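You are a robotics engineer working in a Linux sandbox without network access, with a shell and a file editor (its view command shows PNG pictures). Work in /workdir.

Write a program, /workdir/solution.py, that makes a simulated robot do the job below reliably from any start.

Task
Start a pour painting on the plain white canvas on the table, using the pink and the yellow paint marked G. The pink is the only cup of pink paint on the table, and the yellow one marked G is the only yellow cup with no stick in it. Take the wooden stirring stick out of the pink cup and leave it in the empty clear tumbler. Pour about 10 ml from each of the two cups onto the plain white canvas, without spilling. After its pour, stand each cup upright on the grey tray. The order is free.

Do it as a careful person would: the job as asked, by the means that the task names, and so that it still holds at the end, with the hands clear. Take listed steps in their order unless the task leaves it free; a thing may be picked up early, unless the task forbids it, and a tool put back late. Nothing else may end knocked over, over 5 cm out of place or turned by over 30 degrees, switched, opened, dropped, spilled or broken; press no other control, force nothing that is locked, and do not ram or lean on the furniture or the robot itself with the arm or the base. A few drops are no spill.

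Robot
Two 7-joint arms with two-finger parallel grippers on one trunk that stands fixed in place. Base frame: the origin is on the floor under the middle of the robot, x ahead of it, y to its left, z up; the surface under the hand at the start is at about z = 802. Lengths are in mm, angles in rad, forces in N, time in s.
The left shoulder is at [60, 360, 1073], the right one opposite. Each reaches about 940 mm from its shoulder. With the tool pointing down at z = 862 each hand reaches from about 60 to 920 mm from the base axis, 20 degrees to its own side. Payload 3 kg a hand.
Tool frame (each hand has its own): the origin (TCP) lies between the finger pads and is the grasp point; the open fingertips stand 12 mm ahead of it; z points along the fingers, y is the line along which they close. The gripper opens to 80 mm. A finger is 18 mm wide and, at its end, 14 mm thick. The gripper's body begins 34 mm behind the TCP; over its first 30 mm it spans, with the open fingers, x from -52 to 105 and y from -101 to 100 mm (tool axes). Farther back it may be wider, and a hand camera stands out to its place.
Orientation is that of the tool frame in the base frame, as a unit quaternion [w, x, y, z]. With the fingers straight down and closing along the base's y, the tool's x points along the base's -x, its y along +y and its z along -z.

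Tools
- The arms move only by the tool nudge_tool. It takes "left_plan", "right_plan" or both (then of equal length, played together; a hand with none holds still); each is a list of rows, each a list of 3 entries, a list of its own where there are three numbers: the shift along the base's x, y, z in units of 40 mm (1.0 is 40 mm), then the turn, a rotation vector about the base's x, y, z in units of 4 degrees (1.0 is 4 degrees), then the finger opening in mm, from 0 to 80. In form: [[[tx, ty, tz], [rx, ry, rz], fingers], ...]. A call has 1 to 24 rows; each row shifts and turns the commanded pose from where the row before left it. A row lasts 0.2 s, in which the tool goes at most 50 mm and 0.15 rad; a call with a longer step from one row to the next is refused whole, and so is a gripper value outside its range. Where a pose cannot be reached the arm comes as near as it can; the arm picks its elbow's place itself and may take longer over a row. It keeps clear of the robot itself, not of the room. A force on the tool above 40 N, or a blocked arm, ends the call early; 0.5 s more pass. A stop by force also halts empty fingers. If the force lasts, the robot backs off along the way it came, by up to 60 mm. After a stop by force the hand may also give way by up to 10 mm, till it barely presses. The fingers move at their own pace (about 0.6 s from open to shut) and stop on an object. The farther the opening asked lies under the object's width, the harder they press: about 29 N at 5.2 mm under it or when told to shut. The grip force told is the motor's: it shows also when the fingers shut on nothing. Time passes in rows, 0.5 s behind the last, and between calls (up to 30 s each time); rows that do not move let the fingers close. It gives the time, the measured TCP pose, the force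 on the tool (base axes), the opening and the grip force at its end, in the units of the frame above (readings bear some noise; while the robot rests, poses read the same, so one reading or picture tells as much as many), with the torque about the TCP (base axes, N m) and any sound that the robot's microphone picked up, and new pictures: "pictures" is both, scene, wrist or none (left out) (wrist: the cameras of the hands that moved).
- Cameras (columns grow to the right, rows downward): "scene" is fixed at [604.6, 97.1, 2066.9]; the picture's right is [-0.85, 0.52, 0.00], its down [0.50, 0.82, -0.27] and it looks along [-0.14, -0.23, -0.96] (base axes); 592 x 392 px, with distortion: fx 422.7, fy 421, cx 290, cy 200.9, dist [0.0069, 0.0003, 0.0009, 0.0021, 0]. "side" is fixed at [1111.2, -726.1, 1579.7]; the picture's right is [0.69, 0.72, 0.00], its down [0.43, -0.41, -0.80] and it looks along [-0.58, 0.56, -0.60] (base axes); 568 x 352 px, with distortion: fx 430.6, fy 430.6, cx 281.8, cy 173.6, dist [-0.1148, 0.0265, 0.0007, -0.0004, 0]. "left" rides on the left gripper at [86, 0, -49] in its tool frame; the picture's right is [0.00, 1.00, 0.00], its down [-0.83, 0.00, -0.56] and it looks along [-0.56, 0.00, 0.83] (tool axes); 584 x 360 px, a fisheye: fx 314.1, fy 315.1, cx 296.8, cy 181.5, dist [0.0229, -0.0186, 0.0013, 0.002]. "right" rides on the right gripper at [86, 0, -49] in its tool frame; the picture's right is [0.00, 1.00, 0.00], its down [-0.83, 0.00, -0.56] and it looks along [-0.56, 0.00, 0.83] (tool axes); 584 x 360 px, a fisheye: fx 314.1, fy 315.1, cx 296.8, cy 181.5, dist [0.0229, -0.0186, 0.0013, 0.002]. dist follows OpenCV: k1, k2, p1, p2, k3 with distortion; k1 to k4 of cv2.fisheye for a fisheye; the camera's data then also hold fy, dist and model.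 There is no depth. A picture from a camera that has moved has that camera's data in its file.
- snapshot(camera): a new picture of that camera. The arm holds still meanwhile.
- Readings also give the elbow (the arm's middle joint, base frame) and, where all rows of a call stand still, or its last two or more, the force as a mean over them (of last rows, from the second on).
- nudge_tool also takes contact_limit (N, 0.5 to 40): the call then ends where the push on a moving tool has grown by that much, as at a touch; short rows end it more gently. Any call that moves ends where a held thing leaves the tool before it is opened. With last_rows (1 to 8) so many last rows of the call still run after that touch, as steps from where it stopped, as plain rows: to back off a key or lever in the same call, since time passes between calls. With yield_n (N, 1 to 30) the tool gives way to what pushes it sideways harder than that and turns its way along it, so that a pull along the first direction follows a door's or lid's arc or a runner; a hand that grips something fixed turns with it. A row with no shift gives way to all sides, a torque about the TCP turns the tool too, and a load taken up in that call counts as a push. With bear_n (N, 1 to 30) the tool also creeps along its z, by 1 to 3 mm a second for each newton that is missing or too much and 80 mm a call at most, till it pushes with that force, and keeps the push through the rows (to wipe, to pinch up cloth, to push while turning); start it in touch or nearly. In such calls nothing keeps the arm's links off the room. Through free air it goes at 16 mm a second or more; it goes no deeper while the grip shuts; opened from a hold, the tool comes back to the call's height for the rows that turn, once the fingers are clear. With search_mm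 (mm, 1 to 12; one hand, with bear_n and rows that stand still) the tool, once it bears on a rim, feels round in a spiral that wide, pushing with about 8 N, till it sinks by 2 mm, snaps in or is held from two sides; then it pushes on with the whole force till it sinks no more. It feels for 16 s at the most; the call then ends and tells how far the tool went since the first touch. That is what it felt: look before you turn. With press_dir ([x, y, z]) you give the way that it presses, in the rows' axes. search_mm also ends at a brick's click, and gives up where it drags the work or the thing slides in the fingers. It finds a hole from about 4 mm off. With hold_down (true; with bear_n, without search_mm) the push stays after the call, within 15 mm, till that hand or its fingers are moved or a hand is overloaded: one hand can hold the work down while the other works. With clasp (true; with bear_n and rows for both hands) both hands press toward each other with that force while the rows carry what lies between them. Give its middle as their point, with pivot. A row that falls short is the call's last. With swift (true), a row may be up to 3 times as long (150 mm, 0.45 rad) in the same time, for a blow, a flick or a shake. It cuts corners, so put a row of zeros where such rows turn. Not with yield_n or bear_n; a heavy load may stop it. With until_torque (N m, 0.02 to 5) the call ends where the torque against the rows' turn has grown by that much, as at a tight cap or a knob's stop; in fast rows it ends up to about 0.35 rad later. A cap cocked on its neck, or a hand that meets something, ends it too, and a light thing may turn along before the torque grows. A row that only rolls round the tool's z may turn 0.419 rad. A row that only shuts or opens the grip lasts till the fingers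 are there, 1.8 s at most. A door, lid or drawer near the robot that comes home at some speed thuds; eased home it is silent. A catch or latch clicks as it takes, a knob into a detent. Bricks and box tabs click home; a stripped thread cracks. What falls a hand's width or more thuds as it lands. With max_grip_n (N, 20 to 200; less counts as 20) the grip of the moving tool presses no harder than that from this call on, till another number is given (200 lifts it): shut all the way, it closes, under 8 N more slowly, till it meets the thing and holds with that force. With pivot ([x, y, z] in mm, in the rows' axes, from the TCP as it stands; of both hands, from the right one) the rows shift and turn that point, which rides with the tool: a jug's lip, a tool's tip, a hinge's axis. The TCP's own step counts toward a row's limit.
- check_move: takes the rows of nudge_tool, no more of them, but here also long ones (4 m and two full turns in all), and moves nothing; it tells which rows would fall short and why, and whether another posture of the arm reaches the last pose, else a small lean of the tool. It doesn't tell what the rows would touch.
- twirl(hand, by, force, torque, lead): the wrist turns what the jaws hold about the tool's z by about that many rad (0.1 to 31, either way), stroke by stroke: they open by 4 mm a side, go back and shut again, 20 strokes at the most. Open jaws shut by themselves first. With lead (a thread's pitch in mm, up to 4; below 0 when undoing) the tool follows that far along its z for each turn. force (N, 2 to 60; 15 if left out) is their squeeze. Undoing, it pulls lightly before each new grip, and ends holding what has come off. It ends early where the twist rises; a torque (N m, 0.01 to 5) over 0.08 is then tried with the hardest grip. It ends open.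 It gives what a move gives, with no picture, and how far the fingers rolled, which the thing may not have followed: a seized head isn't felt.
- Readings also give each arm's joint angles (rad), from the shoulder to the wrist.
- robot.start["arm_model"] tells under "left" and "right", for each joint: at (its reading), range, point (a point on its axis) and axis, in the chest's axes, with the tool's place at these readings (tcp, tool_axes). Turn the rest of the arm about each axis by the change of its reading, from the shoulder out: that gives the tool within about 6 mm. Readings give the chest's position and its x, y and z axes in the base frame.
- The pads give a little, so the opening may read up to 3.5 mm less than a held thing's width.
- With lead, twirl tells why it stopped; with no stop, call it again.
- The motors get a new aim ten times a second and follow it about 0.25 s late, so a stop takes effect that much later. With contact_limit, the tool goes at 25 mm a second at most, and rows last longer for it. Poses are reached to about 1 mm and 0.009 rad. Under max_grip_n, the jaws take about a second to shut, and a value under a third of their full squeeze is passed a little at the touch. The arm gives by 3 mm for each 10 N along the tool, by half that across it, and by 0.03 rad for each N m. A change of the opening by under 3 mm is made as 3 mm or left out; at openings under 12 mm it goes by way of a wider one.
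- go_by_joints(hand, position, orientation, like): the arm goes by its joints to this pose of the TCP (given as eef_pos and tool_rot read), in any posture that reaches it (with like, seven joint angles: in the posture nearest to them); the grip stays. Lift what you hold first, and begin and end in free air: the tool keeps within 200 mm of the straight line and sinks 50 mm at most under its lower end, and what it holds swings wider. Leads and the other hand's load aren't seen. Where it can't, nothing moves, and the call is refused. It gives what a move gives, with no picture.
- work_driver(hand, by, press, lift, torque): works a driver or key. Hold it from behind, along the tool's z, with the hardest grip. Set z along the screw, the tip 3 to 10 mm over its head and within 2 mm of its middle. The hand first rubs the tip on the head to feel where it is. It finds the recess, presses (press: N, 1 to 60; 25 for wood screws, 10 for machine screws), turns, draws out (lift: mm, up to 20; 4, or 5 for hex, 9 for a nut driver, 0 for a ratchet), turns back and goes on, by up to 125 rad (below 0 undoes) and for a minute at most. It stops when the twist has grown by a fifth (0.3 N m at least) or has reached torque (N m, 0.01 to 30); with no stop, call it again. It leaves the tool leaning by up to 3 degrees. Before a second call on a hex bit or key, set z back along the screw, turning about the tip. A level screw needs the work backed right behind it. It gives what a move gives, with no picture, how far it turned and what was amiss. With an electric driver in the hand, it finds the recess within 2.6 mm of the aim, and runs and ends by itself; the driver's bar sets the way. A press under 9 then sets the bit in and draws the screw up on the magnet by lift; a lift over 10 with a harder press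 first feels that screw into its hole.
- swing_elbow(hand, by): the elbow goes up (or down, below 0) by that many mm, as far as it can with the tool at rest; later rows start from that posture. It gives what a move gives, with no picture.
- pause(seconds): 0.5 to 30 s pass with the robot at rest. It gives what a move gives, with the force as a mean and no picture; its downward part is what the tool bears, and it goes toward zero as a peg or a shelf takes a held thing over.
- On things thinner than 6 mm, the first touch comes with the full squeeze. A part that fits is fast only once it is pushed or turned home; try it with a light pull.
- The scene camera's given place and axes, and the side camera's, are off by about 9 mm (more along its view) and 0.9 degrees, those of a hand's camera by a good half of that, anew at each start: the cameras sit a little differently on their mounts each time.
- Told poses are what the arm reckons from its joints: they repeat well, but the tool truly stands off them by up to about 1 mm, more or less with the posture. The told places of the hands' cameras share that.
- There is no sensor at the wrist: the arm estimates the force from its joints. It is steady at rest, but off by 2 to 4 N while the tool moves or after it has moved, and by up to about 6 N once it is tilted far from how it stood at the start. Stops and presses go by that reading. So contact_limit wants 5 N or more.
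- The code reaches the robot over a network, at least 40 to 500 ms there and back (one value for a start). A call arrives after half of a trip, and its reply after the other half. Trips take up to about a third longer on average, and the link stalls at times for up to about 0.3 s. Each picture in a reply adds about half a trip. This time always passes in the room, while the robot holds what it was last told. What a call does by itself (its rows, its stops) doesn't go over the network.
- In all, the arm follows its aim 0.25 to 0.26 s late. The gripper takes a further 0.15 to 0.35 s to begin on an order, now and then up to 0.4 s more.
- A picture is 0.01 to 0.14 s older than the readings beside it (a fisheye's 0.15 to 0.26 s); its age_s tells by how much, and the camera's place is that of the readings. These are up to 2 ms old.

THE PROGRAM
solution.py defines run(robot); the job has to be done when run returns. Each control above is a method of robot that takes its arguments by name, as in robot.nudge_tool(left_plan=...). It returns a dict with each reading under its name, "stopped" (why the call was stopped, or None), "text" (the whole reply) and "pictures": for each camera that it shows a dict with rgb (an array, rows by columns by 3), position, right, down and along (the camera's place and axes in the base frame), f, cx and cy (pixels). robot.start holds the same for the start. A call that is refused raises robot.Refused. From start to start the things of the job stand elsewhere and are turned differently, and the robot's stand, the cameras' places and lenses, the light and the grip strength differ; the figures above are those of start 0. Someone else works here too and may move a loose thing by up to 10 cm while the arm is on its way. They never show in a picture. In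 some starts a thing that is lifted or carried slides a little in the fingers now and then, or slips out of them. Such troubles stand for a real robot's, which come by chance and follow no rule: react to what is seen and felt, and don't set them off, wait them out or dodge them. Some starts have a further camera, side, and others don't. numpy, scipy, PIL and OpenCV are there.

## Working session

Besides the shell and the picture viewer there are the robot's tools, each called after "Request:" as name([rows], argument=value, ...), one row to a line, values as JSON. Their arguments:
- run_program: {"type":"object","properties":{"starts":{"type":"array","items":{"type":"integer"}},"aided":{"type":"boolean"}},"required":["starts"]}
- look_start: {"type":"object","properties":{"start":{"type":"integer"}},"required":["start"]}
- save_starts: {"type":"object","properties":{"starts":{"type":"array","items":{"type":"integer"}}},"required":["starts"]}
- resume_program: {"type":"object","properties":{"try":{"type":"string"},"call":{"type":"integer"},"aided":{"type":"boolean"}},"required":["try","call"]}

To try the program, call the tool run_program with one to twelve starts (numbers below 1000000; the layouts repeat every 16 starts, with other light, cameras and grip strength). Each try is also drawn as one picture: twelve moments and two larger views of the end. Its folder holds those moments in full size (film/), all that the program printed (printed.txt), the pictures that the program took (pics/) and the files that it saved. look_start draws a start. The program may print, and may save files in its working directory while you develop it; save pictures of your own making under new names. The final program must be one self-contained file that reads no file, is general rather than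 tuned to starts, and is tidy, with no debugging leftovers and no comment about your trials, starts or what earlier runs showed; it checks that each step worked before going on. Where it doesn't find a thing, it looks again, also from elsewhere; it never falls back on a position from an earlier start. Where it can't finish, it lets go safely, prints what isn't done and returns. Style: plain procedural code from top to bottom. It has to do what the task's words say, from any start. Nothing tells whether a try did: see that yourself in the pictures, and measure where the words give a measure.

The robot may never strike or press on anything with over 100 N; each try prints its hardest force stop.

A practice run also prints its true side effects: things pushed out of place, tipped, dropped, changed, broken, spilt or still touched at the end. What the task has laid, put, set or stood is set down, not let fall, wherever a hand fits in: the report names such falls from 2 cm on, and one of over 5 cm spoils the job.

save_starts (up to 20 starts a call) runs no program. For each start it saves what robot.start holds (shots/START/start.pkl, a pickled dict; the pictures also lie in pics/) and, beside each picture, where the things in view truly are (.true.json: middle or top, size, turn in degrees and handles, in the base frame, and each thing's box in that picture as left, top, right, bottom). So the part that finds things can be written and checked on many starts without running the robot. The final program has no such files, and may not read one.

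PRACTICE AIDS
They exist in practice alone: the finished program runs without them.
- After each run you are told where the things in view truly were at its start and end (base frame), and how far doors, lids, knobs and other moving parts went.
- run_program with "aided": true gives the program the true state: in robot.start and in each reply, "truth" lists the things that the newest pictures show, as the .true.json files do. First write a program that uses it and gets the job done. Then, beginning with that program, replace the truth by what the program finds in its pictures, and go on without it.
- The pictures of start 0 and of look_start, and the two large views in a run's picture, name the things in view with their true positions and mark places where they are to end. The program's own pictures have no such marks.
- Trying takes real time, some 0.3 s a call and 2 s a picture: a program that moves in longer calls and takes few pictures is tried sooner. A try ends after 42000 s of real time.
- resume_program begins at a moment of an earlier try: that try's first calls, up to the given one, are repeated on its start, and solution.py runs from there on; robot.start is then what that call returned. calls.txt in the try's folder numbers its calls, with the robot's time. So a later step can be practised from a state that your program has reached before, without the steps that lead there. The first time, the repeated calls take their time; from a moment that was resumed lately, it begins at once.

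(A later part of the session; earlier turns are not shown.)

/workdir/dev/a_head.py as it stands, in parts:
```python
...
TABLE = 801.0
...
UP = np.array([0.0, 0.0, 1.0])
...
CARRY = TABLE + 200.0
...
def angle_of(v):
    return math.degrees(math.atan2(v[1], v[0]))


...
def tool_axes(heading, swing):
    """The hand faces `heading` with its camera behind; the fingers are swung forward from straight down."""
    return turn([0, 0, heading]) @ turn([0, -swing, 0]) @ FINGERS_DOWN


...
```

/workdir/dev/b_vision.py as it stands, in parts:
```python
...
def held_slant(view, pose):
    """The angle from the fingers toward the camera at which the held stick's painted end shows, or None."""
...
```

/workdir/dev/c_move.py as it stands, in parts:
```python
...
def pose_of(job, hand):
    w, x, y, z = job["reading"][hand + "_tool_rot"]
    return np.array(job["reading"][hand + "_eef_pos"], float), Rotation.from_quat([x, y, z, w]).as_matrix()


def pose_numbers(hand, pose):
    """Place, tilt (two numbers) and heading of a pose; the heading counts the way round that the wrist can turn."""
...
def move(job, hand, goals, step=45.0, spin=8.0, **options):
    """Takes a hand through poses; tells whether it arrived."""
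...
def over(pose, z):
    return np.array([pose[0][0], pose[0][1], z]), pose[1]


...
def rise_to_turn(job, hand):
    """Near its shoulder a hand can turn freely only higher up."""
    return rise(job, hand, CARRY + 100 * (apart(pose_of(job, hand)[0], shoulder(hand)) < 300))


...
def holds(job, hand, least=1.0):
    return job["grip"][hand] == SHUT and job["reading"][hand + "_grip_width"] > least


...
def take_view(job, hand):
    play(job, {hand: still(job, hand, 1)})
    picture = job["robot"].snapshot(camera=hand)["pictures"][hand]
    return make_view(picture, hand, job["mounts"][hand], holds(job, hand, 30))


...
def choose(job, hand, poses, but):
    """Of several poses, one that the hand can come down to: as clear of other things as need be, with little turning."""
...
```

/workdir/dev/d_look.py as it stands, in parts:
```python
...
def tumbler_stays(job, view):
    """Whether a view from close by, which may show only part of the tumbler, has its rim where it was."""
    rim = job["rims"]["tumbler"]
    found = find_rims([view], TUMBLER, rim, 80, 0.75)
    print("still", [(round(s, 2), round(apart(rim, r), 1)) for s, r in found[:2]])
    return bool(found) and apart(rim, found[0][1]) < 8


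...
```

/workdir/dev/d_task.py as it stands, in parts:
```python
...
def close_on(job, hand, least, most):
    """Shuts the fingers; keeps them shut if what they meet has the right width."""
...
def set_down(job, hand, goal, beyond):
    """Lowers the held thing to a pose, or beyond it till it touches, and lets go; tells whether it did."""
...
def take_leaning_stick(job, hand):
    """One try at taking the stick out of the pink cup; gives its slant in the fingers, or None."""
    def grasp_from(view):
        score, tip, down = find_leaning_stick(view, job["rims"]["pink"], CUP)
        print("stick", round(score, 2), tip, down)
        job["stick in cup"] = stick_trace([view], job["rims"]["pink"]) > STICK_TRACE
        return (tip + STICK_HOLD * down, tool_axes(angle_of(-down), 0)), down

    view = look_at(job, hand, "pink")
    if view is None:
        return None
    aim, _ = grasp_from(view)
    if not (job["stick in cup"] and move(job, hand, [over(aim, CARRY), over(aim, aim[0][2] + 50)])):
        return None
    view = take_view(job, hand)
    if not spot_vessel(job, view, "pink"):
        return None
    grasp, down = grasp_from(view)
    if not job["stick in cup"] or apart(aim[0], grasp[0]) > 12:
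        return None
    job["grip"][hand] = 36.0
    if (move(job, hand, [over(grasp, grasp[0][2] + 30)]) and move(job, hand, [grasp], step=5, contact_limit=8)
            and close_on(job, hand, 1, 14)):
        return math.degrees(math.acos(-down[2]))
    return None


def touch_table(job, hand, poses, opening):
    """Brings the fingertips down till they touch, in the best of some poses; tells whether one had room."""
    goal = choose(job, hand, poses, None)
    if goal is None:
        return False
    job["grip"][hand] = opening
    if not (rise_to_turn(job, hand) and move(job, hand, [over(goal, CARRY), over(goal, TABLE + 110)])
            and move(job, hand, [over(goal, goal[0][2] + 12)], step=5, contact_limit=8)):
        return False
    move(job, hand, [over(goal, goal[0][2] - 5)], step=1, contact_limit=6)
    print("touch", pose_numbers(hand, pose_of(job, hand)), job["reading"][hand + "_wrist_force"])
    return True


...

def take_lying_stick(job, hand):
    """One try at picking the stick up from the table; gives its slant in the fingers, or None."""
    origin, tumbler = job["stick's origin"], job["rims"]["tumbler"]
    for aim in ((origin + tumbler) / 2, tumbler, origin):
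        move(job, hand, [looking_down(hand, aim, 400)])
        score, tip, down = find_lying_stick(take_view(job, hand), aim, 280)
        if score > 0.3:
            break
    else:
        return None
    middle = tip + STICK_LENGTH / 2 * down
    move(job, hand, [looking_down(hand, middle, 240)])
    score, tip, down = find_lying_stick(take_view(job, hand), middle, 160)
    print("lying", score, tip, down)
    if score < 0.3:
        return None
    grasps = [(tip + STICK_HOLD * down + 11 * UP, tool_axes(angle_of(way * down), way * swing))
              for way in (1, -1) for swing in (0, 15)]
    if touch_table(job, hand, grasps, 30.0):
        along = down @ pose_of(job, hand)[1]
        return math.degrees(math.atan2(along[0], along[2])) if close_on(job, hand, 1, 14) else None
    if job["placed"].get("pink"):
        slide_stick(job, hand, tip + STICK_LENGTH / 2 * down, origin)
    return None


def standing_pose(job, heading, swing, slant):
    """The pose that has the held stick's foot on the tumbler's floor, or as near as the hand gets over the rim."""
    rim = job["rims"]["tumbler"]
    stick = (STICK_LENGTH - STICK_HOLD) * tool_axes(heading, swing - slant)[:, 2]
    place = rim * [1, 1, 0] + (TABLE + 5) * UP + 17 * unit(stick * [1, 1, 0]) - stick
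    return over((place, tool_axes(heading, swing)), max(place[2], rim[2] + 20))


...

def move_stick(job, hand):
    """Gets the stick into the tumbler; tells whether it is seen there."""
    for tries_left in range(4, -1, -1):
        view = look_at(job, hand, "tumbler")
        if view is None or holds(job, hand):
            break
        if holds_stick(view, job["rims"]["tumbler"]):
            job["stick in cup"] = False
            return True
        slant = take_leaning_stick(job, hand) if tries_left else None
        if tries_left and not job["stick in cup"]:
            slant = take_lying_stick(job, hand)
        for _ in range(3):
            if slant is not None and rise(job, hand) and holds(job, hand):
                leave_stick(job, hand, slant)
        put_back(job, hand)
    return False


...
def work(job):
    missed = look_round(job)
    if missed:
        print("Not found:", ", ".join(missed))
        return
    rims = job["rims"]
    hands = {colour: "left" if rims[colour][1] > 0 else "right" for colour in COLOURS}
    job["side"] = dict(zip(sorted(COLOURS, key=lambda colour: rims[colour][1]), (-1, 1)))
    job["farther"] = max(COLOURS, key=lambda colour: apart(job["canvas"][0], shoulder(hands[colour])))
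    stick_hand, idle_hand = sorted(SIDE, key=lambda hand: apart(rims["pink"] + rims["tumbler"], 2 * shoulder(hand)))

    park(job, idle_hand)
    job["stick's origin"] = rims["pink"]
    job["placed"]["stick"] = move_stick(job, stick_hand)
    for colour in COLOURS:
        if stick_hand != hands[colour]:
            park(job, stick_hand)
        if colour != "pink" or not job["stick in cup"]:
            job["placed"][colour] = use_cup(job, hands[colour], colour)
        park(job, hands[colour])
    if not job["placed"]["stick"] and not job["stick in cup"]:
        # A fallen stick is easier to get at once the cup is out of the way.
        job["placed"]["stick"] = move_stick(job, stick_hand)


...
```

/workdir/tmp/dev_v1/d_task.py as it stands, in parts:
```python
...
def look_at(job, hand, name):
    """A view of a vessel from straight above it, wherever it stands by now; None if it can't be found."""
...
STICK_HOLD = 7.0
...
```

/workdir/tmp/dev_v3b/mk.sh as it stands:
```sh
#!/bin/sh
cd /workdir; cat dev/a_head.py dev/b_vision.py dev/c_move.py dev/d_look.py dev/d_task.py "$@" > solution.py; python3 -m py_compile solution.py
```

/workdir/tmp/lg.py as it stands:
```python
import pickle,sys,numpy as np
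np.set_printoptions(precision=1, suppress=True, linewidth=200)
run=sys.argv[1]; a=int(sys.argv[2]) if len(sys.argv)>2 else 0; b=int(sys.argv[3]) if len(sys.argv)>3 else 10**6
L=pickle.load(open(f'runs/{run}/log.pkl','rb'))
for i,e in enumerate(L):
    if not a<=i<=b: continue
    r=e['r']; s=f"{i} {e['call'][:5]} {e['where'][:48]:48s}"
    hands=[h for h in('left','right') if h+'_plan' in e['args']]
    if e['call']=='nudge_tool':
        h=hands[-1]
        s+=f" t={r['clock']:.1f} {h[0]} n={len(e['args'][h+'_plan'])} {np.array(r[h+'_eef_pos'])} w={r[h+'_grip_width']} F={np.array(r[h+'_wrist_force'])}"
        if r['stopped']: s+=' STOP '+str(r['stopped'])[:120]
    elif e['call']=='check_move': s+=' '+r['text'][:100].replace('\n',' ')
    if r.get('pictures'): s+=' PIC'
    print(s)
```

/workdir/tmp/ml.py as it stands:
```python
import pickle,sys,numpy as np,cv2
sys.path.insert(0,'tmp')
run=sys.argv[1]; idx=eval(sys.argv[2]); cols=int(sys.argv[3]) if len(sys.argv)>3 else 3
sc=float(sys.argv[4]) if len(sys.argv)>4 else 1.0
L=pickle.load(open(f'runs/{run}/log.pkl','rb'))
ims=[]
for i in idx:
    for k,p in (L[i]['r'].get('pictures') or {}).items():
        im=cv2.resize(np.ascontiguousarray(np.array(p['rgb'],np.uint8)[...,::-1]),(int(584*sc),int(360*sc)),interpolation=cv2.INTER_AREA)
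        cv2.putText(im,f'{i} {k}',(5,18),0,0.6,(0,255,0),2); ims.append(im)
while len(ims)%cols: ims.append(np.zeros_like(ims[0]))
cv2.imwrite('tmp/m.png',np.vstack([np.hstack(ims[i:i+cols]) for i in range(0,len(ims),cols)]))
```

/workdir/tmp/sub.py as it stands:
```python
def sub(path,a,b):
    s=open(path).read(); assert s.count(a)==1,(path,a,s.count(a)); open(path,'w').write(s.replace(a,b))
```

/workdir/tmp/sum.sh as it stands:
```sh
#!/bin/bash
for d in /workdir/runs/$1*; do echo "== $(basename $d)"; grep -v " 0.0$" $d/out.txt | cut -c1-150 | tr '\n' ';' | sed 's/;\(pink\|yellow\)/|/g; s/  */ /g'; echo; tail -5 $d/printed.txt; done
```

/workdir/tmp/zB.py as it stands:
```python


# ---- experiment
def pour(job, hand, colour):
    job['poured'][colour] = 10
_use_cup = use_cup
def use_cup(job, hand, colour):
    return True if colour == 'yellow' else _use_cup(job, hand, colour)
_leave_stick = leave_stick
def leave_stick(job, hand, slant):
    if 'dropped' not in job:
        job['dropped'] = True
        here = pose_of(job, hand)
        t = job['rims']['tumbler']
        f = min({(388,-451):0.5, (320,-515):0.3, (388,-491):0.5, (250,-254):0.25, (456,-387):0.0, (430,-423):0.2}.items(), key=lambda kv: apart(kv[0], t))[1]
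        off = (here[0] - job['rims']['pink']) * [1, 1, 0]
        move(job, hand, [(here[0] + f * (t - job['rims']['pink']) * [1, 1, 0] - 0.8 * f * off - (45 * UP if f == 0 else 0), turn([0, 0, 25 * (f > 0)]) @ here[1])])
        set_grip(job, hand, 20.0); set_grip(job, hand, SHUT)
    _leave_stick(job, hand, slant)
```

Request:
run_program(starts=[22,26,21,25,30,27], aided=true)

```text
start 22: the program ran to its end; ended at 360 s after 234 calls; force stops 2, the hardest at 47 N; side effects: none; picture: runs/019_start22/film.png
truly, at the start (base frame, mm): pink-tipped cup-g stirring stick middle [443.0, -267.0, 853.0], turned -12.0 degrees; plastic tumbler middle [388.0, -451.0, 836.0], turned -99.0 degrees; paint cup middle [459.0, -270.0, 836.0], turned -90.0 degrees; white canvas middle [842.0, -7.0, 868.0], turned -91.0 degrees; drip tray middle [310.0, 9.0, 811.0], turned 92.0 degrees; paint cup middle [431.0, 260.0, 835.0], turned -130.0 degrees; orange-tipped cup-g stirring stick middle [634.0, 73.0, 856.0], turned 99.0 degrees; paint cup middle [631.0, 89.0, 837.0], turned -90.0 degrees; orange-tipped cup-l stirring stick middle [616.0, -129.0, 854.0], turned -9.0 degrees; paper cup middle [714.0, 66.0, 831.0], turned -82.0 degrees; orange-tipped cup-a stirring stick middle [625.0, -361.0, 856.0], turned -108.0 degrees; yellow-tipped cup-p stirring stick middle [644.0, 249.0, 854.0], turned 36.0 degrees; paper cup middle [724.0, 138.0, 831.0], turned -58.0 degrees; paint cup middle [631.0, -131.0, 837.0], turned -90.0 degrees; paper cup middle [714.0, -91.0, 831.0], turned -75.0 degrees; paint cup middle [620.0, -377.0, 837.0], turned -90.0 degrees
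truly, at the end (base frame, mm): pink-tipped cup-g stirring stick middle [361.0, -338.0, 801.0], turned 10.0 degrees; plastic tumbler middle [388.0, -451.0, 836.0], turned -99.0 degrees; paint cup middle [343.0, -69.0, 839.0], turned -85.0 degrees; white canvas middle [842.0, -7.0, 868.0], turned -91.0 degrees; drip tray middle [310.0, 9.0, 811.0], turned 92.0 degrees; paint cup middle [431.0, 260.0, 835.0], turned -130.0 degrees; orange-tipped cup-a stirring stick middle [625.0, -361.0, 856.0], turned -108.0 degrees; orange-tipped cup-p stirring stick middle [660.0, 337.0, 854.0], turned -150.0 degrees; yellow-tipped cup-a stirring stick middle [635.0, -448.0, 856.0], turned -114.0 degrees; paint cup middle [620.0, -377.0, 837.0], turned -90.0 degrees; plastic tumbler middle [631.0, 410.0, 838.0], turned -90.0 degrees; yellow-tipped cup-p stirring stick middle [644.0, 249.0, 854.0], turned 36.0 degrees; paint cup middle [647.0, 330.0, 837.0], turned -90.0 degrees; paint cup middle [628.0, -463.0, 837.0], turned -90.0 degrees; teal-tipped stirring stick middle [734.0, 415.0, 848.0], turned -129.0 degrees; paint cup middle [656.0, 258.0, 837.0], turned -90.0 degrees

start 26: the program ran to its end; ended at 487 s after 322 calls; force stops 2, the hardest at 40 N; side effects: none; picture: runs/019_start26/film.png
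truly, at the start (base frame, mm): pink-tipped cup-g stirring stick middle [443.0, -267.0, 853.0], turned -12.0 degrees; plastic tumbler middle [320.0, -515.0, 836.0], turned 0.0 degrees; paint cup middle [459.0, -270.0, 836.0], turned -90.0 degrees; white canvas middle [842.0, -7.0, 868.0], turned -91.0 degrees; drip tray middle [340.0, -10.0, 811.0], turned -90.0 degrees; paint cup middle [244.0, 265.0, 835.0], turned -134.0 degrees; orange-tipped cup-a stirring stick middle [625.0, -361.0, 856.0], turned -108.0 degrees; yellow-tipped cup-a stirring stick middle [635.0, -448.0, 856.0], turned -114.0 degrees; paint cup middle [620.0, -377.0, 837.0], turned -90.0 degrees; paint cup middle [628.0, -463.0, 837.0], turned -90.0 degrees; yellow-tipped cup-l stirring stick middle [644.0, -192.0, 854.0], turned -147.0 degrees; orange-tipped cup-g stirring stick middle [634.0, 73.0, 856.0], turned 99.0 degrees; paint cup middle [632.0, -200.0, 837.0], turned -90.0 degrees; paper cup middle [725.0, -313.0, 831.0], turned -90.0 degrees; paint cup middle [631.0, 89.0, 837.0], turned -90.0 degrees; paper cup middle [732.0, -378.0, 831.0], turned -80.0 degrees
truly, at the end (base frame, mm): pink-tipped cup-g stirring stick middle [410.0, -291.0, 801.0], turned 12.0 degrees; plastic tumbler middle [320.0, -515.0, 836.0], turned 0.0 degrees; paint cup middle [375.0, -92.0, 839.0], turned -93.0 degrees; white canvas middle [842.0, -7.0, 868.0], turned -91.0 degrees; drip tray middle [340.0, -10.0, 811.0], turned -90.0 degrees; paint cup middle [244.0, 265.0, 835.0], turned -134.0 degrees; orange-tipped cup-a stirring stick middle [625.0, -361.0, 856.0], turned -108.0 degrees; orange-tipped cup-p stirring stick middle [660.0, 337.0, 854.0], turned -150.0 degrees; yellow-tipped cup-a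 stirring stick middle [635.0, -448.0, 856.0], turned -114.0 degrees; paint cup middle [620.0, -377.0, 837.0], turned -90.0 degrees; plastic tumbler middle [631.0, 410.0, 838.0], turned -90.0 degrees; yellow-tipped cup-p stirring stick middle [644.0, 249.0, 854.0], turned 36.0 degrees; paint cup middle [647.0, 330.0, 837.0], turned -90.0 degrees; paint cup middle [628.0, -463.0, 837.0], turned -90.0 degrees; teal-tipped stirring stick middle [734.0, 415.0, 848.0], turned -129.0 degrees; paint cup middle [656.0, 258.0, 837.0], turned -90.0 degrees

start 21: the program ran to its end; ended at 352 s after 215 calls; force stops 3, the hardest at 55 N; side effects: none; picture: runs/019_start21/film.png
truly, at the start (base frame, mm): pink-tipped cup-g stirring stick middle [493.0, -267.0, 853.0], turned -12.0 degrees; plastic tumbler middle [388.0, -491.0, 836.0], turned 121.0 degrees; paint cup middle [509.0, -270.0, 836.0], turned -90.0 degrees; white canvas middle [892.0, -7.0, 868.0], turned -91.0 degrees; drip tray middle [390.0, -10.0, 811.0], turned -90.0 degrees; paint cup middle [505.0, 471.0, 835.0], turned 63.0 degrees; orange-tipped cup-a stirring stick middle [675.0, -361.0, 856.0], turned -108.0 degrees; yellow-tipped cup-a stirring stick middle [685.0, -448.0, 856.0], turned -114.0 degrees; paint cup middle [670.0, -377.0, 837.0], turned -90.0 degrees; paint cup middle [678.0, -463.0, 837.0], turned -90.0 degrees; orange-tipped cup-g stirring stick middle [684.0, 73.0, 856.0], turned 99.0 degrees; yellow-tipped cup-p stirring stick middle [694.0, 249.0, 854.0], turned 36.0 degrees; paint cup middle [681.0, 89.0, 837.0], turned -90.0 degrees; yellow-tipped cup-l stirring stick middle [694.0, -192.0, 854.0], turned -147.0 degrees; paper cup middle [782.0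, -378.0, 831.0], turned -80.0 degrees; paint cup middle [682.0, -200.0, 837.0], turned -90.0 degrees
truly, at the end (base frame, mm): pink-tipped cup-g stirring stick middle [450.0, -351.0, 801.0], turned 14.0 degrees; plastic tumbler middle [388.0, -491.0, 836.0], turned 121.0 degrees; paint cup middle [424.0, -89.0, 839.0], turned -95.0 degrees; white canvas middle [892.0, -7.0, 868.0], turned -91.0 degrees; drip tray middle [390.0, -10.0, 811.0], turned -90.0 degrees; paint cup middle [505.0, 471.0, 835.0], turned 63.0 degrees; orange-tipped cup-a stirring stick middle [675.0, -361.0, 856.0], turned -108.0 degrees; yellow-tipped cup-a stirring stick middle [685.0, -448.0, 856.0], turned -114.0 degrees; orange-tipped cup-p stirring stick middle [710.0, 337.0, 854.0], turned -150.0 degrees; paint cup middle [670.0, -377.0, 837.0], turned -90.0 degrees; plastic tumbler middle [681.0, 410.0, 838.0], turned -90.0 degrees; yellow-tipped cup-p stirring stick middle [694.0, 249.0, 854.0], turned 36.0 degrees; paint cup middle [697.0, 330.0, 837.0], turned -90.0 degrees; paint cup middle [678.0, -463.0, 837.0], turned -90.0 degrees; paint cup middle [706.0, 258.0, 837.0], turned -90.0 degrees; teal-tipped stirring stick middle [784.0, 415.0, 848.0], turned -129.0 degrees

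start 25: the program ran to its end; ended at 438 s after 374 calls; force stops 0; side effects: none; picture: runs/019_start25/film.png
truly, at the start (base frame, mm): pink-tipped cup-g stirring stick middle [443.0, -167.0, 853.0], turned -12.0 degrees; plastic tumbler middle [248.0, -253.0, 836.0], turned 141.0 degrees; paint cup middle [459.0, -170.0, 836.0], turned -90.0 degrees; white canvas middle [842.0, 93.0, 868.0], turned -91.0 degrees; drip tray middle [340.0, 90.0, 811.0], turned -90.0 degrees; paint cup middle [419.0, 332.0, 835.0], turned 159.0 degrees; orange-tipped cup-a stirring stick middle [625.0, -261.0, 856.0], turned -108.0 degrees; orange-tipped cup-g stirring stick middle [634.0, 172.0, 856.0], turned 99.0 degrees; yellow-tipped cup-p stirring stick middle [644.0, 349.0, 854.0], turned 36.0 degrees; yellow-tipped cup-a stirring stick middle [635.0, -348.0, 856.0], turned -114.0 degrees; paint cup middle [631.0, 189.0, 837.0], turned -90.0 degrees; paint cup middle [620.0, -277.0, 837.0], turned -90.0 degrees; yellow-tipped cup-l stirring stick middle [644.0, -92.0, 854.0], turned -147.0 degrees; paper cup middle [724.0, 238.0, 831.0], turned -58.0 degrees; paint cup middle [656.0, 358.0, 837.0], turned -90.0 degrees; paper cup middle [725.0, -213.0, 831.0], turned -90.0 degrees
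truly, at the end (base frame, mm): pink-tipped cup-g stirring stick middle [441.0, -174.0, 801.0], turned 4.0 degrees; plastic tumbler middle [248.0, -253.0, 836.0], turned 141.0 degrees; paint cup middle [373.0, 8.0, 839.0], turned -96.0 degrees; white canvas middle [842.0, 93.0, 868.0], turned -91.0 degrees; drip tray middle [340.0, 90.0, 811.0], turned -90.0 degrees; paint cup middle [419.0, 332.0, 835.0], turned 159.0 degrees; yellow-tipped cup-a stirring stick middle [635.0, -348.0, 856.0], turned -114.0 degrees; yellow-tipped cup-p stirring stick middle [644.0, 349.0, 854.0], turned 36.0 degrees; orange-tipped cup-p stirring stick middle [660.0, 437.0, 854.0], turned -150.0 degrees; orange-tipped cup-a stirring stick middle [625.0, -261.0, 856.0], turned -108.0 degrees; paint cup middle [628.0, -363.0, 837.0], turned -90.0 degrees; paint cup middle [656.0, 358.0, 837.0], turned -90.0 degrees; paint cup middle [647.0, 430.0, 837.0], turned -90.0 degrees; paint cup middle [620.0, -277.0, 837.0], turned -90.0 degrees; paper cup middle [731.0, 394.0, 831.0], turned -70.0 degrees; plastic tumbler middle [631.0, 510.0, 838.0], turned -90.0 degrees

start 30: the program ran to its end; ended at 174 s after 102 calls; force stops 0; side effects: none; picture: runs/019_start30/film.png
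truly, at the start (base frame, mm): pink-tipped cup-g stirring stick middle [443.0, -217.0, 853.0], turned -12.0 degrees; plastic tumbler middle [458.0, -386.0, 836.0], turned 123.0 degrees; paint cup middle [459.0, -220.0, 836.0], turned -90.0 degrees; white canvas middle [842.0, 43.0, 868.0], turned -91.0 degrees; drip tray middle [360.0, 40.0, 812.0], turned -88.0 degrees; paint cup middle [320.0, 461.0, 835.0], turned 106.0 degrees; orange-tipped cup-a stirring stick middle [625.0, -311.0, 856.0], turned -108.0 degrees; paint cup middle [620.0, -327.0, 837.0], turned -90.0 degrees; yellow-tipped cup-l stirring stick middle [644.0, -142.0, 854.0], turned -147.0 degrees; yellow-tipped cup-a stirring stick middle [635.0, -398.0, 856.0], turned -114.0 degrees; paint cup middle [632.0, -150.0, 837.0], turned -90.0 degrees; orange-tipped cup-l stirring stick middle [616.0, -79.0, 854.0], turned -9.0 degrees; paper cup middle [725.0, -263.0, 831.0], turned -90.0 degrees; paint cup middle [628.0, -413.0, 837.0], turned -90.0 degrees; paper cup middle [732.0, -329.0, 831.0], turned -80.0 degrees; orange-tipped cup-g stirring stick middle [634.0, 122.0, 856.0], turned 99.0 degrees
truly, at the end (base frame, mm): pink-tipped cup-g stirring stick middle [444.0, -385.0, 845.0], turned 1.0 degrees; plastic tumbler middle [458.0, -386.0, 836.0], turned 123.0 degrees; paint cup middle [397.0, -37.0, 840.0], turned -99.0 degrees; white canvas middle [842.0, 43.0, 868.0], turned -91.0 degrees; drip tray middle [360.0, 40.0, 812.0], turned -88.0 degrees; paint cup middle [320.0, 461.0, 835.0], turned 106.0 degrees; yellow-tipped cup-a stirring stick middle [635.0, -398.0, 856.0], turned -114.0 degrees; orange-tipped cup-a stirring stick middle [625.0, -311.0, 856.0], turned -108.0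 degrees; orange-tipped cup-p stirring stick middle [660.0, 387.0, 854.0], turned -150.0 degrees; yellow-tipped cup-p stirring stick middle [644.0, 299.0, 854.0], turned 36.0 degrees; paint cup middle [620.0, -327.0, 837.0], turned -90.0 degrees; paint cup middle [647.0, 380.0, 837.0], turned -90.0 degrees; paint cup middle [628.0, -413.0, 837.0], turned -90.0 degrees; paint cup middle [656.0, 308.0, 837.0], turned -90.0 degrees; plastic tumbler middle [631.0, 460.0, 838.0], turned -90.0 degrees; teal-tipped stirring stick middle [734.0, 465.0, 848.0], turned -129.0 degrees

start 27: the program ran to its end; ended at 182 s after 103 calls; force stops 0; side effects: none; picture: runs/019_start27/film.png
truly, at the start (base frame, mm): pink-tipped cup-g stirring stick middle [493.0, -217.0, 853.0], turned -12.0 degrees; plastic tumbler middle [430.0, -422.0, 836.0], turned 117.0 degrees; paint cup middle [509.0, -220.0, 836.0], turned -90.0 degrees; white canvas middle [892.0, 43.0, 868.0], turned -91.0 degrees; drip tray middle [391.0, 94.0, 812.0], turned -179.0 degrees; paint cup middle [287.0, 352.0, 835.0], turned 134.0 degrees; yellow-tipped cup-p stirring stick middle [694.0, 299.0, 854.0], turned 36.0 degrees; orange-tipped cup-g stirring stick middle [684.0, 122.0, 856.0], turned 99.0 degrees; paint cup middle [681.0, 139.0, 837.0], turned -90.0 degrees; paint cup middle [706.0, 308.0, 837.0], turned -90.0 degrees; orange-tipped cup-p stirring stick middle [710.0, 387.0, 854.0], turned -150.0 degrees; paper cup middle [774.0, 188.0, 831.0], turned -58.0 degrees; orange-tipped cup-a stirring stick middle [675.0, -311.0, 856.0], turned -108.0 degrees; paint cup middle [697.0, 380.0, 837.0], turned -90.0 degrees; paper cup middle [764.0, 115.0, 831.0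], turned -82.0 degrees; paint cup middle [670.0, -327.0, 837.0], turned -90.0 degrees
truly, at the end (base frame, mm): pink-tipped cup-g stirring stick middle [417.0, -420.0, 845.0], turned -11.0 degrees; plastic tumbler middle [430.0, -422.0, 836.0], turned 117.0 degrees; paint cup middle [423.0, 14.0, 840.0], turned -93.0 degrees; white canvas middle [892.0, 43.0, 868.0], turned -91.0 degrees; drip tray middle [391.0, 94.0, 812.0], turned -179.0 degrees; paint cup middle [287.0, 352.0, 835.0], turned 134.0 degrees; yellow-tipped cup-a stirring stick middle [685.0, -398.0, 856.0], turned -114.0 degrees; orange-tipped cup-a stirring stick middle [675.0, -311.0, 856.0], turned -108.0 degrees; orange-tipped cup-p stirring stick middle [710.0, 387.0, 854.0], turned -150.0 degrees; yellow-tipped cup-p stirring stick middle [694.0, 299.0, 854.0], turned 36.0 degrees; paint cup middle [670.0, -327.0, 837.0], turned -90.0 degrees; paint cup middle [678.0, -413.0, 837.0], turned -90.0 degrees; paint cup middle [697.0, 380.0, 837.0], turned -90.0 degrees; plastic tumbler middle [681.0, 460.0, 838.0], turned -90.0 degrees; paint cup middle [706.0, 308.0, 837.0], turned -90.0 degrees; teal-tipped stirring stick middle [784.0, 465.0, 848.0], turned -129.0 degrees
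```

```bash
cd /workdir && bash tmp/sum.sh 019 | sed 's/stick 0[^;]*;/S;/g; s/lying \(0\...\)[0-9]*/lying \1/g'
```

```text
== 019_start21
S;S;S;lying 0.75 [ 315.7 -446.7 803. ] [1. 0.3 0. ];S;lying 0.75 [ 315.7 -446.9 803. ] [1. 0.3 0. ];S;lying 0.75 [ 315.5 -446.8 803. ] [1. 0.3 0. ];grasp [ 506. -270.8 856. 0. 30. 41.3] 37;slab tray 0.82 0.81 [0.4 0.4 0. ];down at [ 0.5 -0.4 -1. ] [0.1, 1.5, 1.6];S;lying 0.75 [ 315.8 -446.8 803. ] [1. 0.3 0. ];touch [ 369.1 -431.9 817. 0.4 29.6 91.8] [0.4, 2.5, 1.6];slid [ 434.1 -354.1 815.1 0.7 29.6 91.8] [-6.6, 0.5, 2.2];down at [-0.1 0. -1.7] [-0.2, 1.5, 2.6];S;lying 0.76 [ 331.7 -429.7 803. ] [1. 0.3 0. ];touch [ 384.8 -414.7 816.9 -0. 29.9 95.6] [-0.6, 2.4, 1.9];slid [ 412.1 -382.2 815. 0. 29.9 95.7] [0.3, 1.9, 2.0];S;lying 0.75 [ 337.8 -423.9 803. ] [1. 0.3 0. ];touch [ 390.8 -408.9 816.9 -0.3 29.8 66.5] [-0.7, 1.4, 1.2];slid [ 504.3 -271.7 814.8 -0. 30. 66.5] [-3.7, -2.6, 7.2];S;lying 0.76 [ 424.6 -321.2 803. ] [1. 0.3 0. ];touch [ 435.3 -317.7 812.2 0. 0.2 15.4] [0.0, 0.9, 0.4];Not done: the stick is not in the tumbler.;Not done: 0 ml of yellow are on the canvas, not 10.;
== 019_start22
S;S;S;lying 0.75 [ 262.2 -376.2 803. ] [1. 0.2 0. ];S;lying 0.75 [ 262.2 -376.1 803. ] [1. 0.2 0. ];S;lying 0.76 [ 262.3 -375.9 803. ] [1. 0.2 0. ];grasp [ 458. -270. 856. 0. 30. 42.7] 35;slab tray 0.78 0.77 [0.4 2.9 0. ];down at [ 0.7 0.1 -0.2] [-0.2, -1.3, 3.7];S;lying 0.75 [ 261.9 -376.1 803. ] [1. 0.2 0. ];touch [ 317.4 -366.6 817.4 -0.1 29.9 88.5] [-0.5, -1.5, 2.7];slid [ 355.4 -341. 815.3 -0.1 29.9 88.5] [-2.2, -0.7, -0.5];down at [-0.1 0.3 -1.5] [-0.4, -0.5, 3.6];S;lying 0.75 [ 268.5 -372.4 803. ] [1. 0.2 0. ];touch [ 323.6 -363. 817.3 -0.1 30.1 89.3] [0.7, -0.2, 3.7];slid [ 360.5 -336.9 815.4 -0. 30. 89.3] [0.7, -1.8, 2.5];S;lying 0.76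 [ 274.7 -368.9 803. ] [1. 0.2 0. ];touch [ 329.9 -359.5 817.2 -0. 30. 75.1] [-0.2, -2.1, 4.0];slid [ 456.8 -270.6 815.2 -0. 30. 75.1] [-1.4, -2.1, 3.6];S;lying 0.75 [ 294.2 -356.1 803. ] [1. 0.2 0. ];touch [ 349.5 -346.7 817.2 0.1 29.9 77.6] [-0.2, -1.6, 3.3];slid [ 457. -271.7 815.3 0.2 30. 77.7] [-3.4, -3.1, 6.5];Not done: the stick is not in the tumbler.;Not done: 0 ml of yellow are on the canvas, not 10.;
== 019_start25
S;S;S;lying 0.79 [ 307.7 -199.9 803. ] [1. 0.1 0. ];S;lying 0.80 [ 307.4 -199.9 803. ] [1. 0.1 0. ];S;lying 0.79 [ 306.7 -200. 803. ] [1. 0.1 0. ];grasp [ 456.5 -169.5 856. 0. 30. 40.6] 37;slab tray 0.78 0.77 [2.9 2.9 0. ];down at [-0.2 -0.5 -0.4] [-1.7, -1.0, -0.2];S;lying 0.80 [ 308.2 -199.4 803. ] [1. 0. 0.];touch [ 363.9 -196.4 817.2 -0.1 30.1 73.1] [-1.0, -0.7, 2.1];slid [ 457.4 -171.1 816.7 -0.1 30. 73.7] [-2.2, -0.6, 4.5];S;lying 0.79 [ 383.8 -179.3 803. ] [1. 0.1 0. ];touch [ 394.8 -178.4 812.3 0. 0. 183.8] [0.3, 1.8, 0.3];slant 90.0 51.5 [ 185.5 -268.6 891. -0. -36. 194.9];still [];down at [ 0.7 -0.4 -0.1] [0.7, 0.1, 1.6];S;lying 0.78 [ 385. -178.7 803. ] [1. 0.1 0. ];touch [ 396. -178. 812.4 0.1 -0.1 183.4] [0.5, 1.3, 1.1];slant 90.11853025184189 51.5 [ 185.3 -268.6 891. -0. -36. 194.9];still [];down at [-0.3 0. -0.2] [0.6, -0.2, 0.7];S;lying 0.78 [ 384.1 -178.2 803. ] [1. 0.1 0. ];touch [ 395.8 -177.3 812.4 0. 0.1 184.4] [0.4, 0.8, 0.5];slant 89.88545138427914 51.5 [ 185.5 -269.1 891. 0. -36. 194.7];still [];down at [-0.7 -0.4 0.2] [0.6, 1.4, 0.9];Not done: the stick is not in the tumbler.;Not done: 0 ml of yellow are on the canvas, not 10.;
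== 019_start26
S;S;S;lying 0.80 [ 257.8 -345. 803. ] [1. 0.2 0. ];S;lying 0.81 [ 257.5 -344.9 803. ] [1. 0.2 0. ];S;lying 0.80 [ 257.8 -345. 803. ] [1. 0.2 0. ];grasp [ 457.2 -270. 856. -0. 30. 42.8] 35;slab tray 0.77 0.77 [0.4 2.9 0. ];down at [ 1.1 -0.1 0.4] [0.4, -1.0, -0.2];S;lying 0.81 [ 257.6 -345. 803. ] [1. 0.2 0. ];touch [ 313.1 -333.8 817.2 0.2 29.9 5.9] [0.5, -0.7, 0.8];slid [ 458.5 -271.6 816.6 0.2 30. 5.9] [-1.1, -0.8, 4.7];S;lying 0.80 [ 355. -302.2 803. ] [1. 0.2 0. ];touch [ 365.7 -299.9 812.8 0.1 -0.1 12.5] [-0.5, 0.3, 2.5];slant -89.87362325742008 None [ 263.9 -529.4 891. -0. 42. 14.2];still [];slant -89.87362325742008 None [ 264.3 -499.4 891. -0. 42. -15.8];still [];slant -89.87362325742008 None [ 264.3 -499.4 891. -0. 42. -15.8];still [];down at [ 0.3 -0.1 0.1] [-0.6, 0.1, 1.3];S;lying 0.80 [ 355. -302.4 803. ] [1. 0.2 0. ];touch [ 365.7 -299.3 812.7 0. 0. 12.3] [-0.9, 0.4, -0.5];slant -90.0 None [ 263.7 -530.1 891. 0. 42. 14. ];still [];slant -90.0 None [ 264.9 -499.5 891. -0. 42. -15.8];still [];slant -90.0 None [ 264.1 -499.4 891. -0. 42. -15.8];still [];down at [-0.3 -0.6 0. ] [-0.9, 0.3, -0.5];S;lying 0.79 [ 354.9 -302.2 803. ] [1. 0.2 0. ];touch [ 365.5 -299.8 813. 0.1 0.1 12.2] [-1.8, -0.3, -0.7];slant -90.10221440347897 None [ 263.6 -530.1 891. 0. 42. 14. ];still [];slant -90.10221440347897 None [ 264.8 -499.4 891. -0. 42. -15.8];still [];slant -90.10221440347897 None [ 264. -499.4 891. -0. 42. -15.8];still [];down at [ 0.1 -0.2 -0.2] [-1.2, 0.4, 0.2];Not done: the stick is not in the tumbler.;Not done: 0 ml of yellow are on the canvas, not 10.;
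== 019_start27
S;S;S;S;slant 33.10489139392926 36.5 [ 403.4 -417.7 896.8 0. -7.1 170.5];still [(0.63, 1.8)];still [(0.62, 2.1)];down at [-0.1 -0.2 1.6] [-0.2, -0.4, 4.0];grasp [ 506.8 -220.5 856. 0. 30. 32.3] 31;slab tray 0.66 0.66 [0.4 0.4 0. ];down at [0.7 0.4 1.4] [0.4, -0.9, 4.2];Not done: 0 ml of yellow are on the canvas, not 10.;
== 019_start30
S;S;S;S;slant 35.65968071499953 37.0 [ 430. -385.2 896.8 -0. -9.7 176.1];still [(0.59, 0.6)];still [(0.63, 1.3)];down at [-0.4 0.4 -0.6] [1.3, 0.4, 0.8];grasp [ 456.5 -224.2 856. -0. 30. 33.9] 31;slab tray 0.79 0.8 [0.4 0.4 0. ];down at [ 0.4 -0.2 2.1] [-0.5, 0.8, 1.5];Not done: 0 ml of yellow are on the canvas, not 10.;
```

```bash
cd /workdir; python3 tmp/lg.py 019_start26 150 230 | grep "snaps take_view<leave" | head -2; i=$(python3 tmp/lg.py 019_start26 150 230 | grep "snaps take_view<leave" | head -2 | cut -d' ' -f1 | tr '\n' ','); python3 tmp/ml.py 019_start26 "[$i]" 2
```

```text
180 snaps take_view<leave_stick<leave_stick<move_stick<wor PIC
189 snaps take_view<leave_stick<leave_stick<move_stick<wor PIC
```

View /workdir/tmp/m.png

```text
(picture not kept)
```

```bash
cd /workdir && cat > tmp/e.py <<'E'
exec(open('tmp/sub.py').read())
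s=open('dev/d_task.py').read()
a=s.index('def touch_table'); b=s.index('def take_lying_stick')
s=s[:a]+'''def pinch_on_table(job, hand, grasps):
    """Takes the lying stick in the best of some ways; tells whether the hand has it."""
    grasp = choose(job, hand, grasps, None)
    if grasp is None:
        return False
    job["grip"][hand] = 30.0
    if not (rise_to_turn(job, hand) and move(job, hand, [over(grasp, CARRY), over(grasp, TABLE + 110)])
            and move(job, hand, [over(grasp, grasp[0][2] + 12)], step=5, contact_limit=8)):
        return False
    move(job, hand, [over(grasp, grasp[0][2] - 5)], step=1, contact_limit=6)
    print("touch", pose_numbers(hand, pose_of(job, hand)), job["reading"][hand + "_wrist_force"])
    return close_on(job, hand, 1, 14)


'''+s[b:]
a=s.index('    grasps = [(tip + STICK_HOLD * down + 11'); b=s.index('def standing_pose')
s=s[:a]+'''    if pinch_on_table(job, hand, grasps([STICK_HOLD], (0, 15))):
        along = down @ pose_of(job, hand)[1]
        return math.degrees(math.atan2(along[0], along[2]))
    if job["placed"].get("pink") and pinch_on_table(job, hand, grasps((20, 45, 70), (0, -15, -30))):
        # Laid down where the cup stood, the stick can be taken by its bare end.
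        place, axes = job["taken"][hand]
        job["taken"][hand] = over((place + origin - middle, axes), place[2])
    return None


'''+s[b:]
open('dev/d_task.py','w').write(s)
sub('dev/d_task.py','''    origin, tumbler = job["stick's origin"], job["rims"]["tumbler"]
''','''    def grasps(distances, swings):
        return [(tip + distance * down + 11 * UP, tool_axes(angle_of(down), swing))
                for distance in distances for swing in swings]

    origin, tumbler = job["pink stood"], job["rims"]["tumbler"]
''')
sub('dev/d_task.py','''job["stick's origin"] = rims''','''job["pink stood"] = rims''')
s=open('dev/d_task.py').read()
a=s.index('    view = take_view(job, hand)\n    print("slant"'); b=s.index('def move_stick')
s=s[:a]+'''    view = take_view(job, hand)
    hidden = slant < -45    # both the stick and the tumbler, behind the fingers
    print("slant", slant, held_slant(view, pose_of(job, hand)), pose_numbers(hand, goal))
    if not hidden:
        way = next(way for way, pose in zip(ways, poses) if pose is goal)
        goal = standing_pose(job, *way, held_slant(view, pose_of(job, hand)) or slant)
    if ((hidden or tumbler_stays(job, view)) and move(job, hand, [over(goal, CARRY - 15)])
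            and move(job, hand, [over(goal, goal[0][2] + 22)], step=15) and holds(job, hand)
            and (hidden or tumbler_stays(job, take_view(job, hand)))):
        set_down(job, hand, goal, 0)
    elif holds(job, hand):
        look_at(job, hand, "tumbler")


'''+s[b:]
open('dev/d_task.py','w').write(s)
E
python3 tmp/e.py; sed -i 's/(388,-451):0.5/(388,-451):0.35/; s/(388,-491):0.5/(388,-491):0.35/' tmp/zB.py; sh dev/mk.sh tmp/zB.py dev/z_log.py
```

```text
(no output)
```

Request:
run_program(starts=[26,21,25], aided=true)

```text
start 26: the program ran to its end; ended at 303 s after 190 calls; force stops 0; side effects: none; picture: runs/020_start26/film.png
truly, at the start (base frame, mm): pink-tipped cup-g stirring stick middle [443.0, -267.0, 853.0], turned -12.0 degrees; plastic tumbler middle [320.0, -515.0, 836.0], turned 0.0 degrees; paint cup middle [459.0, -270.0, 836.0], turned -90.0 degrees; white canvas middle [842.0, -7.0, 868.0], turned -91.0 degrees; drip tray middle [340.0, -10.0, 811.0], turned -90.0 degrees; paint cup middle [244.0, 265.0, 835.0], turned -134.0 degrees; orange-tipped cup-a stirring stick middle [625.0, -361.0, 856.0], turned -108.0 degrees; yellow-tipped cup-a stirring stick middle [635.0, -448.0, 856.0], turned -114.0 degrees; paint cup middle [620.0, -377.0, 837.0], turned -90.0 degrees; paint cup middle [628.0, -463.0, 837.0], turned -90.0 degrees; yellow-tipped cup-l stirring stick middle [644.0, -192.0, 854.0], turned -147.0 degrees; orange-tipped cup-g stirring stick middle [634.0, 73.0, 856.0], turned 99.0 degrees; paint cup middle [632.0, -200.0, 837.0], turned -90.0 degrees; paper cup middle [725.0, -313.0, 831.0], turned -90.0 degrees; paint cup middle [631.0, 89.0, 837.0], turned -90.0 degrees; paper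 cup middle [732.0, -378.0, 831.0], turned -80.0 degrees
truly, at the end (base frame, mm): pink-tipped cup-g stirring stick middle [309.0, -518.0, 845.0], turned 14.0 degrees; plastic tumbler middle [322.0, -515.0, 836.0], turned 0.0 degrees; paint cup middle [372.0, -91.0, 839.0], turned -92.0 degrees; white canvas middle [842.0, -7.0, 868.0], turned -91.0 degrees; drip tray middle [340.0, -10.0, 811.0], turned -90.0 degrees; paint cup middle [244.0, 265.0, 835.0], turned -134.0 degrees; orange-tipped cup-a stirring stick middle [625.0, -361.0, 856.0], turned -108.0 degrees; orange-tipped cup-p stirring stick middle [660.0, 337.0, 854.0], turned -150.0 degrees; yellow-tipped cup-a stirring stick middle [635.0, -448.0, 856.0], turned -114.0 degrees; paint cup middle [620.0, -377.0, 837.0], turned -90.0 degrees; plastic tumbler middle [631.0, 410.0, 838.0], turned -90.0 degrees; yellow-tipped cup-p stirring stick middle [644.0, 249.0, 854.0], turned 36.0 degrees; paint cup middle [647.0, 330.0, 837.0], turned -90.0 degrees; paint cup middle [628.0, -463.0, 837.0], turned -90.0 degrees; teal-tipped stirring stick middle [734.0, 415.0, 848.0], turned -129.0 degrees; paint cup middle [656.0, 258.0, 837.0], turned -90.0 degrees

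start 21: the program ran to its end; ended at 250 s after 177 calls; force stops 0; side effects: none; picture: runs/020_start21/film.png
truly, at the start (base frame, mm): pink-tipped cup-g stirring stick middle [493.0, -267.0, 853.0], turned -12.0 degrees; plastic tumbler middle [388.0, -491.0, 836.0], turned 121.0 degrees; paint cup middle [509.0, -270.0, 836.0], turned -90.0 degrees; white canvas middle [892.0, -7.0, 868.0], turned -91.0 degrees; drip tray middle [390.0, -10.0, 811.0], turned -90.0 degrees; paint cup middle [505.0, 471.0, 835.0], turned 63.0 degrees; orange-tipped cup-a stirring stick middle [675.0, -361.0, 856.0], turned -108.0 degrees; yellow-tipped cup-a stirring stick middle [685.0, -448.0, 856.0], turned -114.0 degrees; paint cup middle [670.0, -377.0, 837.0], turned -90.0 degrees; paint cup middle [678.0, -463.0, 837.0], turned -90.0 degrees; orange-tipped cup-g stirring stick middle [684.0, 73.0, 856.0], turned 99.0 degrees; yellow-tipped cup-p stirring stick middle [694.0, 249.0, 854.0], turned 36.0 degrees; paint cup middle [681.0, 89.0, 837.0], turned -90.0 degrees; yellow-tipped cup-l stirring stick middle [694.0, -192.0, 854.0], turned -147.0 degrees; paper cup middle [782.0, -378.0, 831.0], turned -80.0 degrees; paint cup middle [682.0, -200.0, 837.0], turned -90.0 degrees
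truly, at the end (base frame, mm): pink-tipped cup-g stirring stick middle [360.0, -363.0, 801.0], turned 13.0 degrees; plastic tumbler middle [388.0, -491.0, 836.0], turned 121.0 degrees; paint cup middle [424.0, -89.0, 839.0], turned -95.0 degrees; white canvas middle [892.0, -7.0, 868.0], turned -91.0 degrees; drip tray middle [390.0, -10.0, 811.0], turned -90.0 degrees; paint cup middle [505.0, 471.0, 835.0], turned 63.0 degrees; orange-tipped cup-a stirring stick middle [675.0, -361.0, 856.0], turned -108.0 degrees; yellow-tipped cup-a stirring stick middle [685.0, -448.0, 856.0], turned -114.0 degrees; orange-tipped cup-p stirring stick middle [710.0, 337.0, 854.0], turned -150.0 degrees; paint cup middle [670.0, -377.0, 837.0], turned -90.0 degrees; plastic tumbler middle [681.0, 410.0, 838.0], turned -90.0 degrees; yellow-tipped cup-p stirring stick middle [694.0, 249.0, 854.0], turned 36.0 degrees; paint cup middle [697.0, 330.0, 837.0], turned -90.0 degrees; paint cup middle [678.0, -463.0, 837.0], turned -90.0 degrees; paint cup middle [706.0, 258.0, 837.0], turned -90.0 degrees; teal-tipped stirring stick middle [784.0, 415.0, 848.0], turned -129.0 degrees

start 25: the program ran to its end; ended at 271 s after 182 calls; force stops 0; side effects: none; picture: runs/020_start25/film.png
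truly, at the start (base frame, mm): pink-tipped cup-g stirring stick middle [443.0, -167.0, 853.0], turned -12.0 degrees; plastic tumbler middle [248.0, -253.0, 836.0], turned 141.0 degrees; paint cup middle [459.0, -170.0, 836.0], turned -90.0 degrees; white canvas middle [842.0, 93.0, 868.0], turned -91.0 degrees; drip tray middle [340.0, 90.0, 811.0], turned -90.0 degrees; paint cup middle [419.0, 332.0, 835.0], turned 159.0 degrees; orange-tipped cup-a stirring stick middle [625.0, -261.0, 856.0], turned -108.0 degrees; orange-tipped cup-g stirring stick middle [634.0, 172.0, 856.0], turned 99.0 degrees; yellow-tipped cup-p stirring stick middle [644.0, 349.0, 854.0], turned 36.0 degrees; yellow-tipped cup-a stirring stick middle [635.0, -348.0, 856.0], turned -114.0 degrees; paint cup middle [631.0, 189.0, 837.0], turned -90.0 degrees; paint cup middle [620.0, -277.0, 837.0], turned -90.0 degrees; yellow-tipped cup-l stirring stick middle [644.0, -92.0, 854.0], turned -147.0 degrees; paper cup middle [724.0, 238.0, 831.0], turned -58.0 degrees; paint cup middle [656.0, 358.0, 837.0], turned -90.0 degrees; paper cup middle [725.0, -213.0, 831.0], turned -90.0 degrees
truly, at the end (base frame, mm): pink-tipped cup-g stirring stick middle [236.0, -257.0, 845.0], turned 19.0 degrees; plastic tumbler middle [249.0, -253.0, 836.0], turned 140.0 degrees; paint cup middle [372.0, 8.0, 839.0], turned -96.0 degrees; white canvas middle [842.0, 93.0, 868.0], turned -91.0 degrees; drip tray middle [340.0, 90.0, 811.0], turned -90.0 degrees; paint cup middle [419.0, 332.0, 835.0], turned 159.0 degrees; yellow-tipped cup-a stirring stick middle [635.0, -348.0, 856.0], turned -114.0 degrees; yellow-tipped cup-p stirring stick middle [644.0, 349.0, 854.0], turned 36.0 degrees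; orange-tipped cup-p stirring stick middle [660.0, 437.0, 854.0], turned -150.0 degrees; orange-tipped cup-a stirring stick middle [625.0, -261.0, 856.0], turned -108.0 degrees; paint cup middle [628.0, -363.0, 837.0], turned -90.0 degrees; paint cup middle [656.0, 358.0, 837.0], turned -90.0 degrees; paint cup middle [647.0, 430.0, 837.0], turned -90.0 degrees; paint cup middle [620.0, -277.0, 837.0], turned -90.0 degrees; paper cup middle [731.0, 394.0, 831.0], turned -70.0 degrees; plastic tumbler middle [631.0, 510.0, 838.0], turned -90.0 degrees
```

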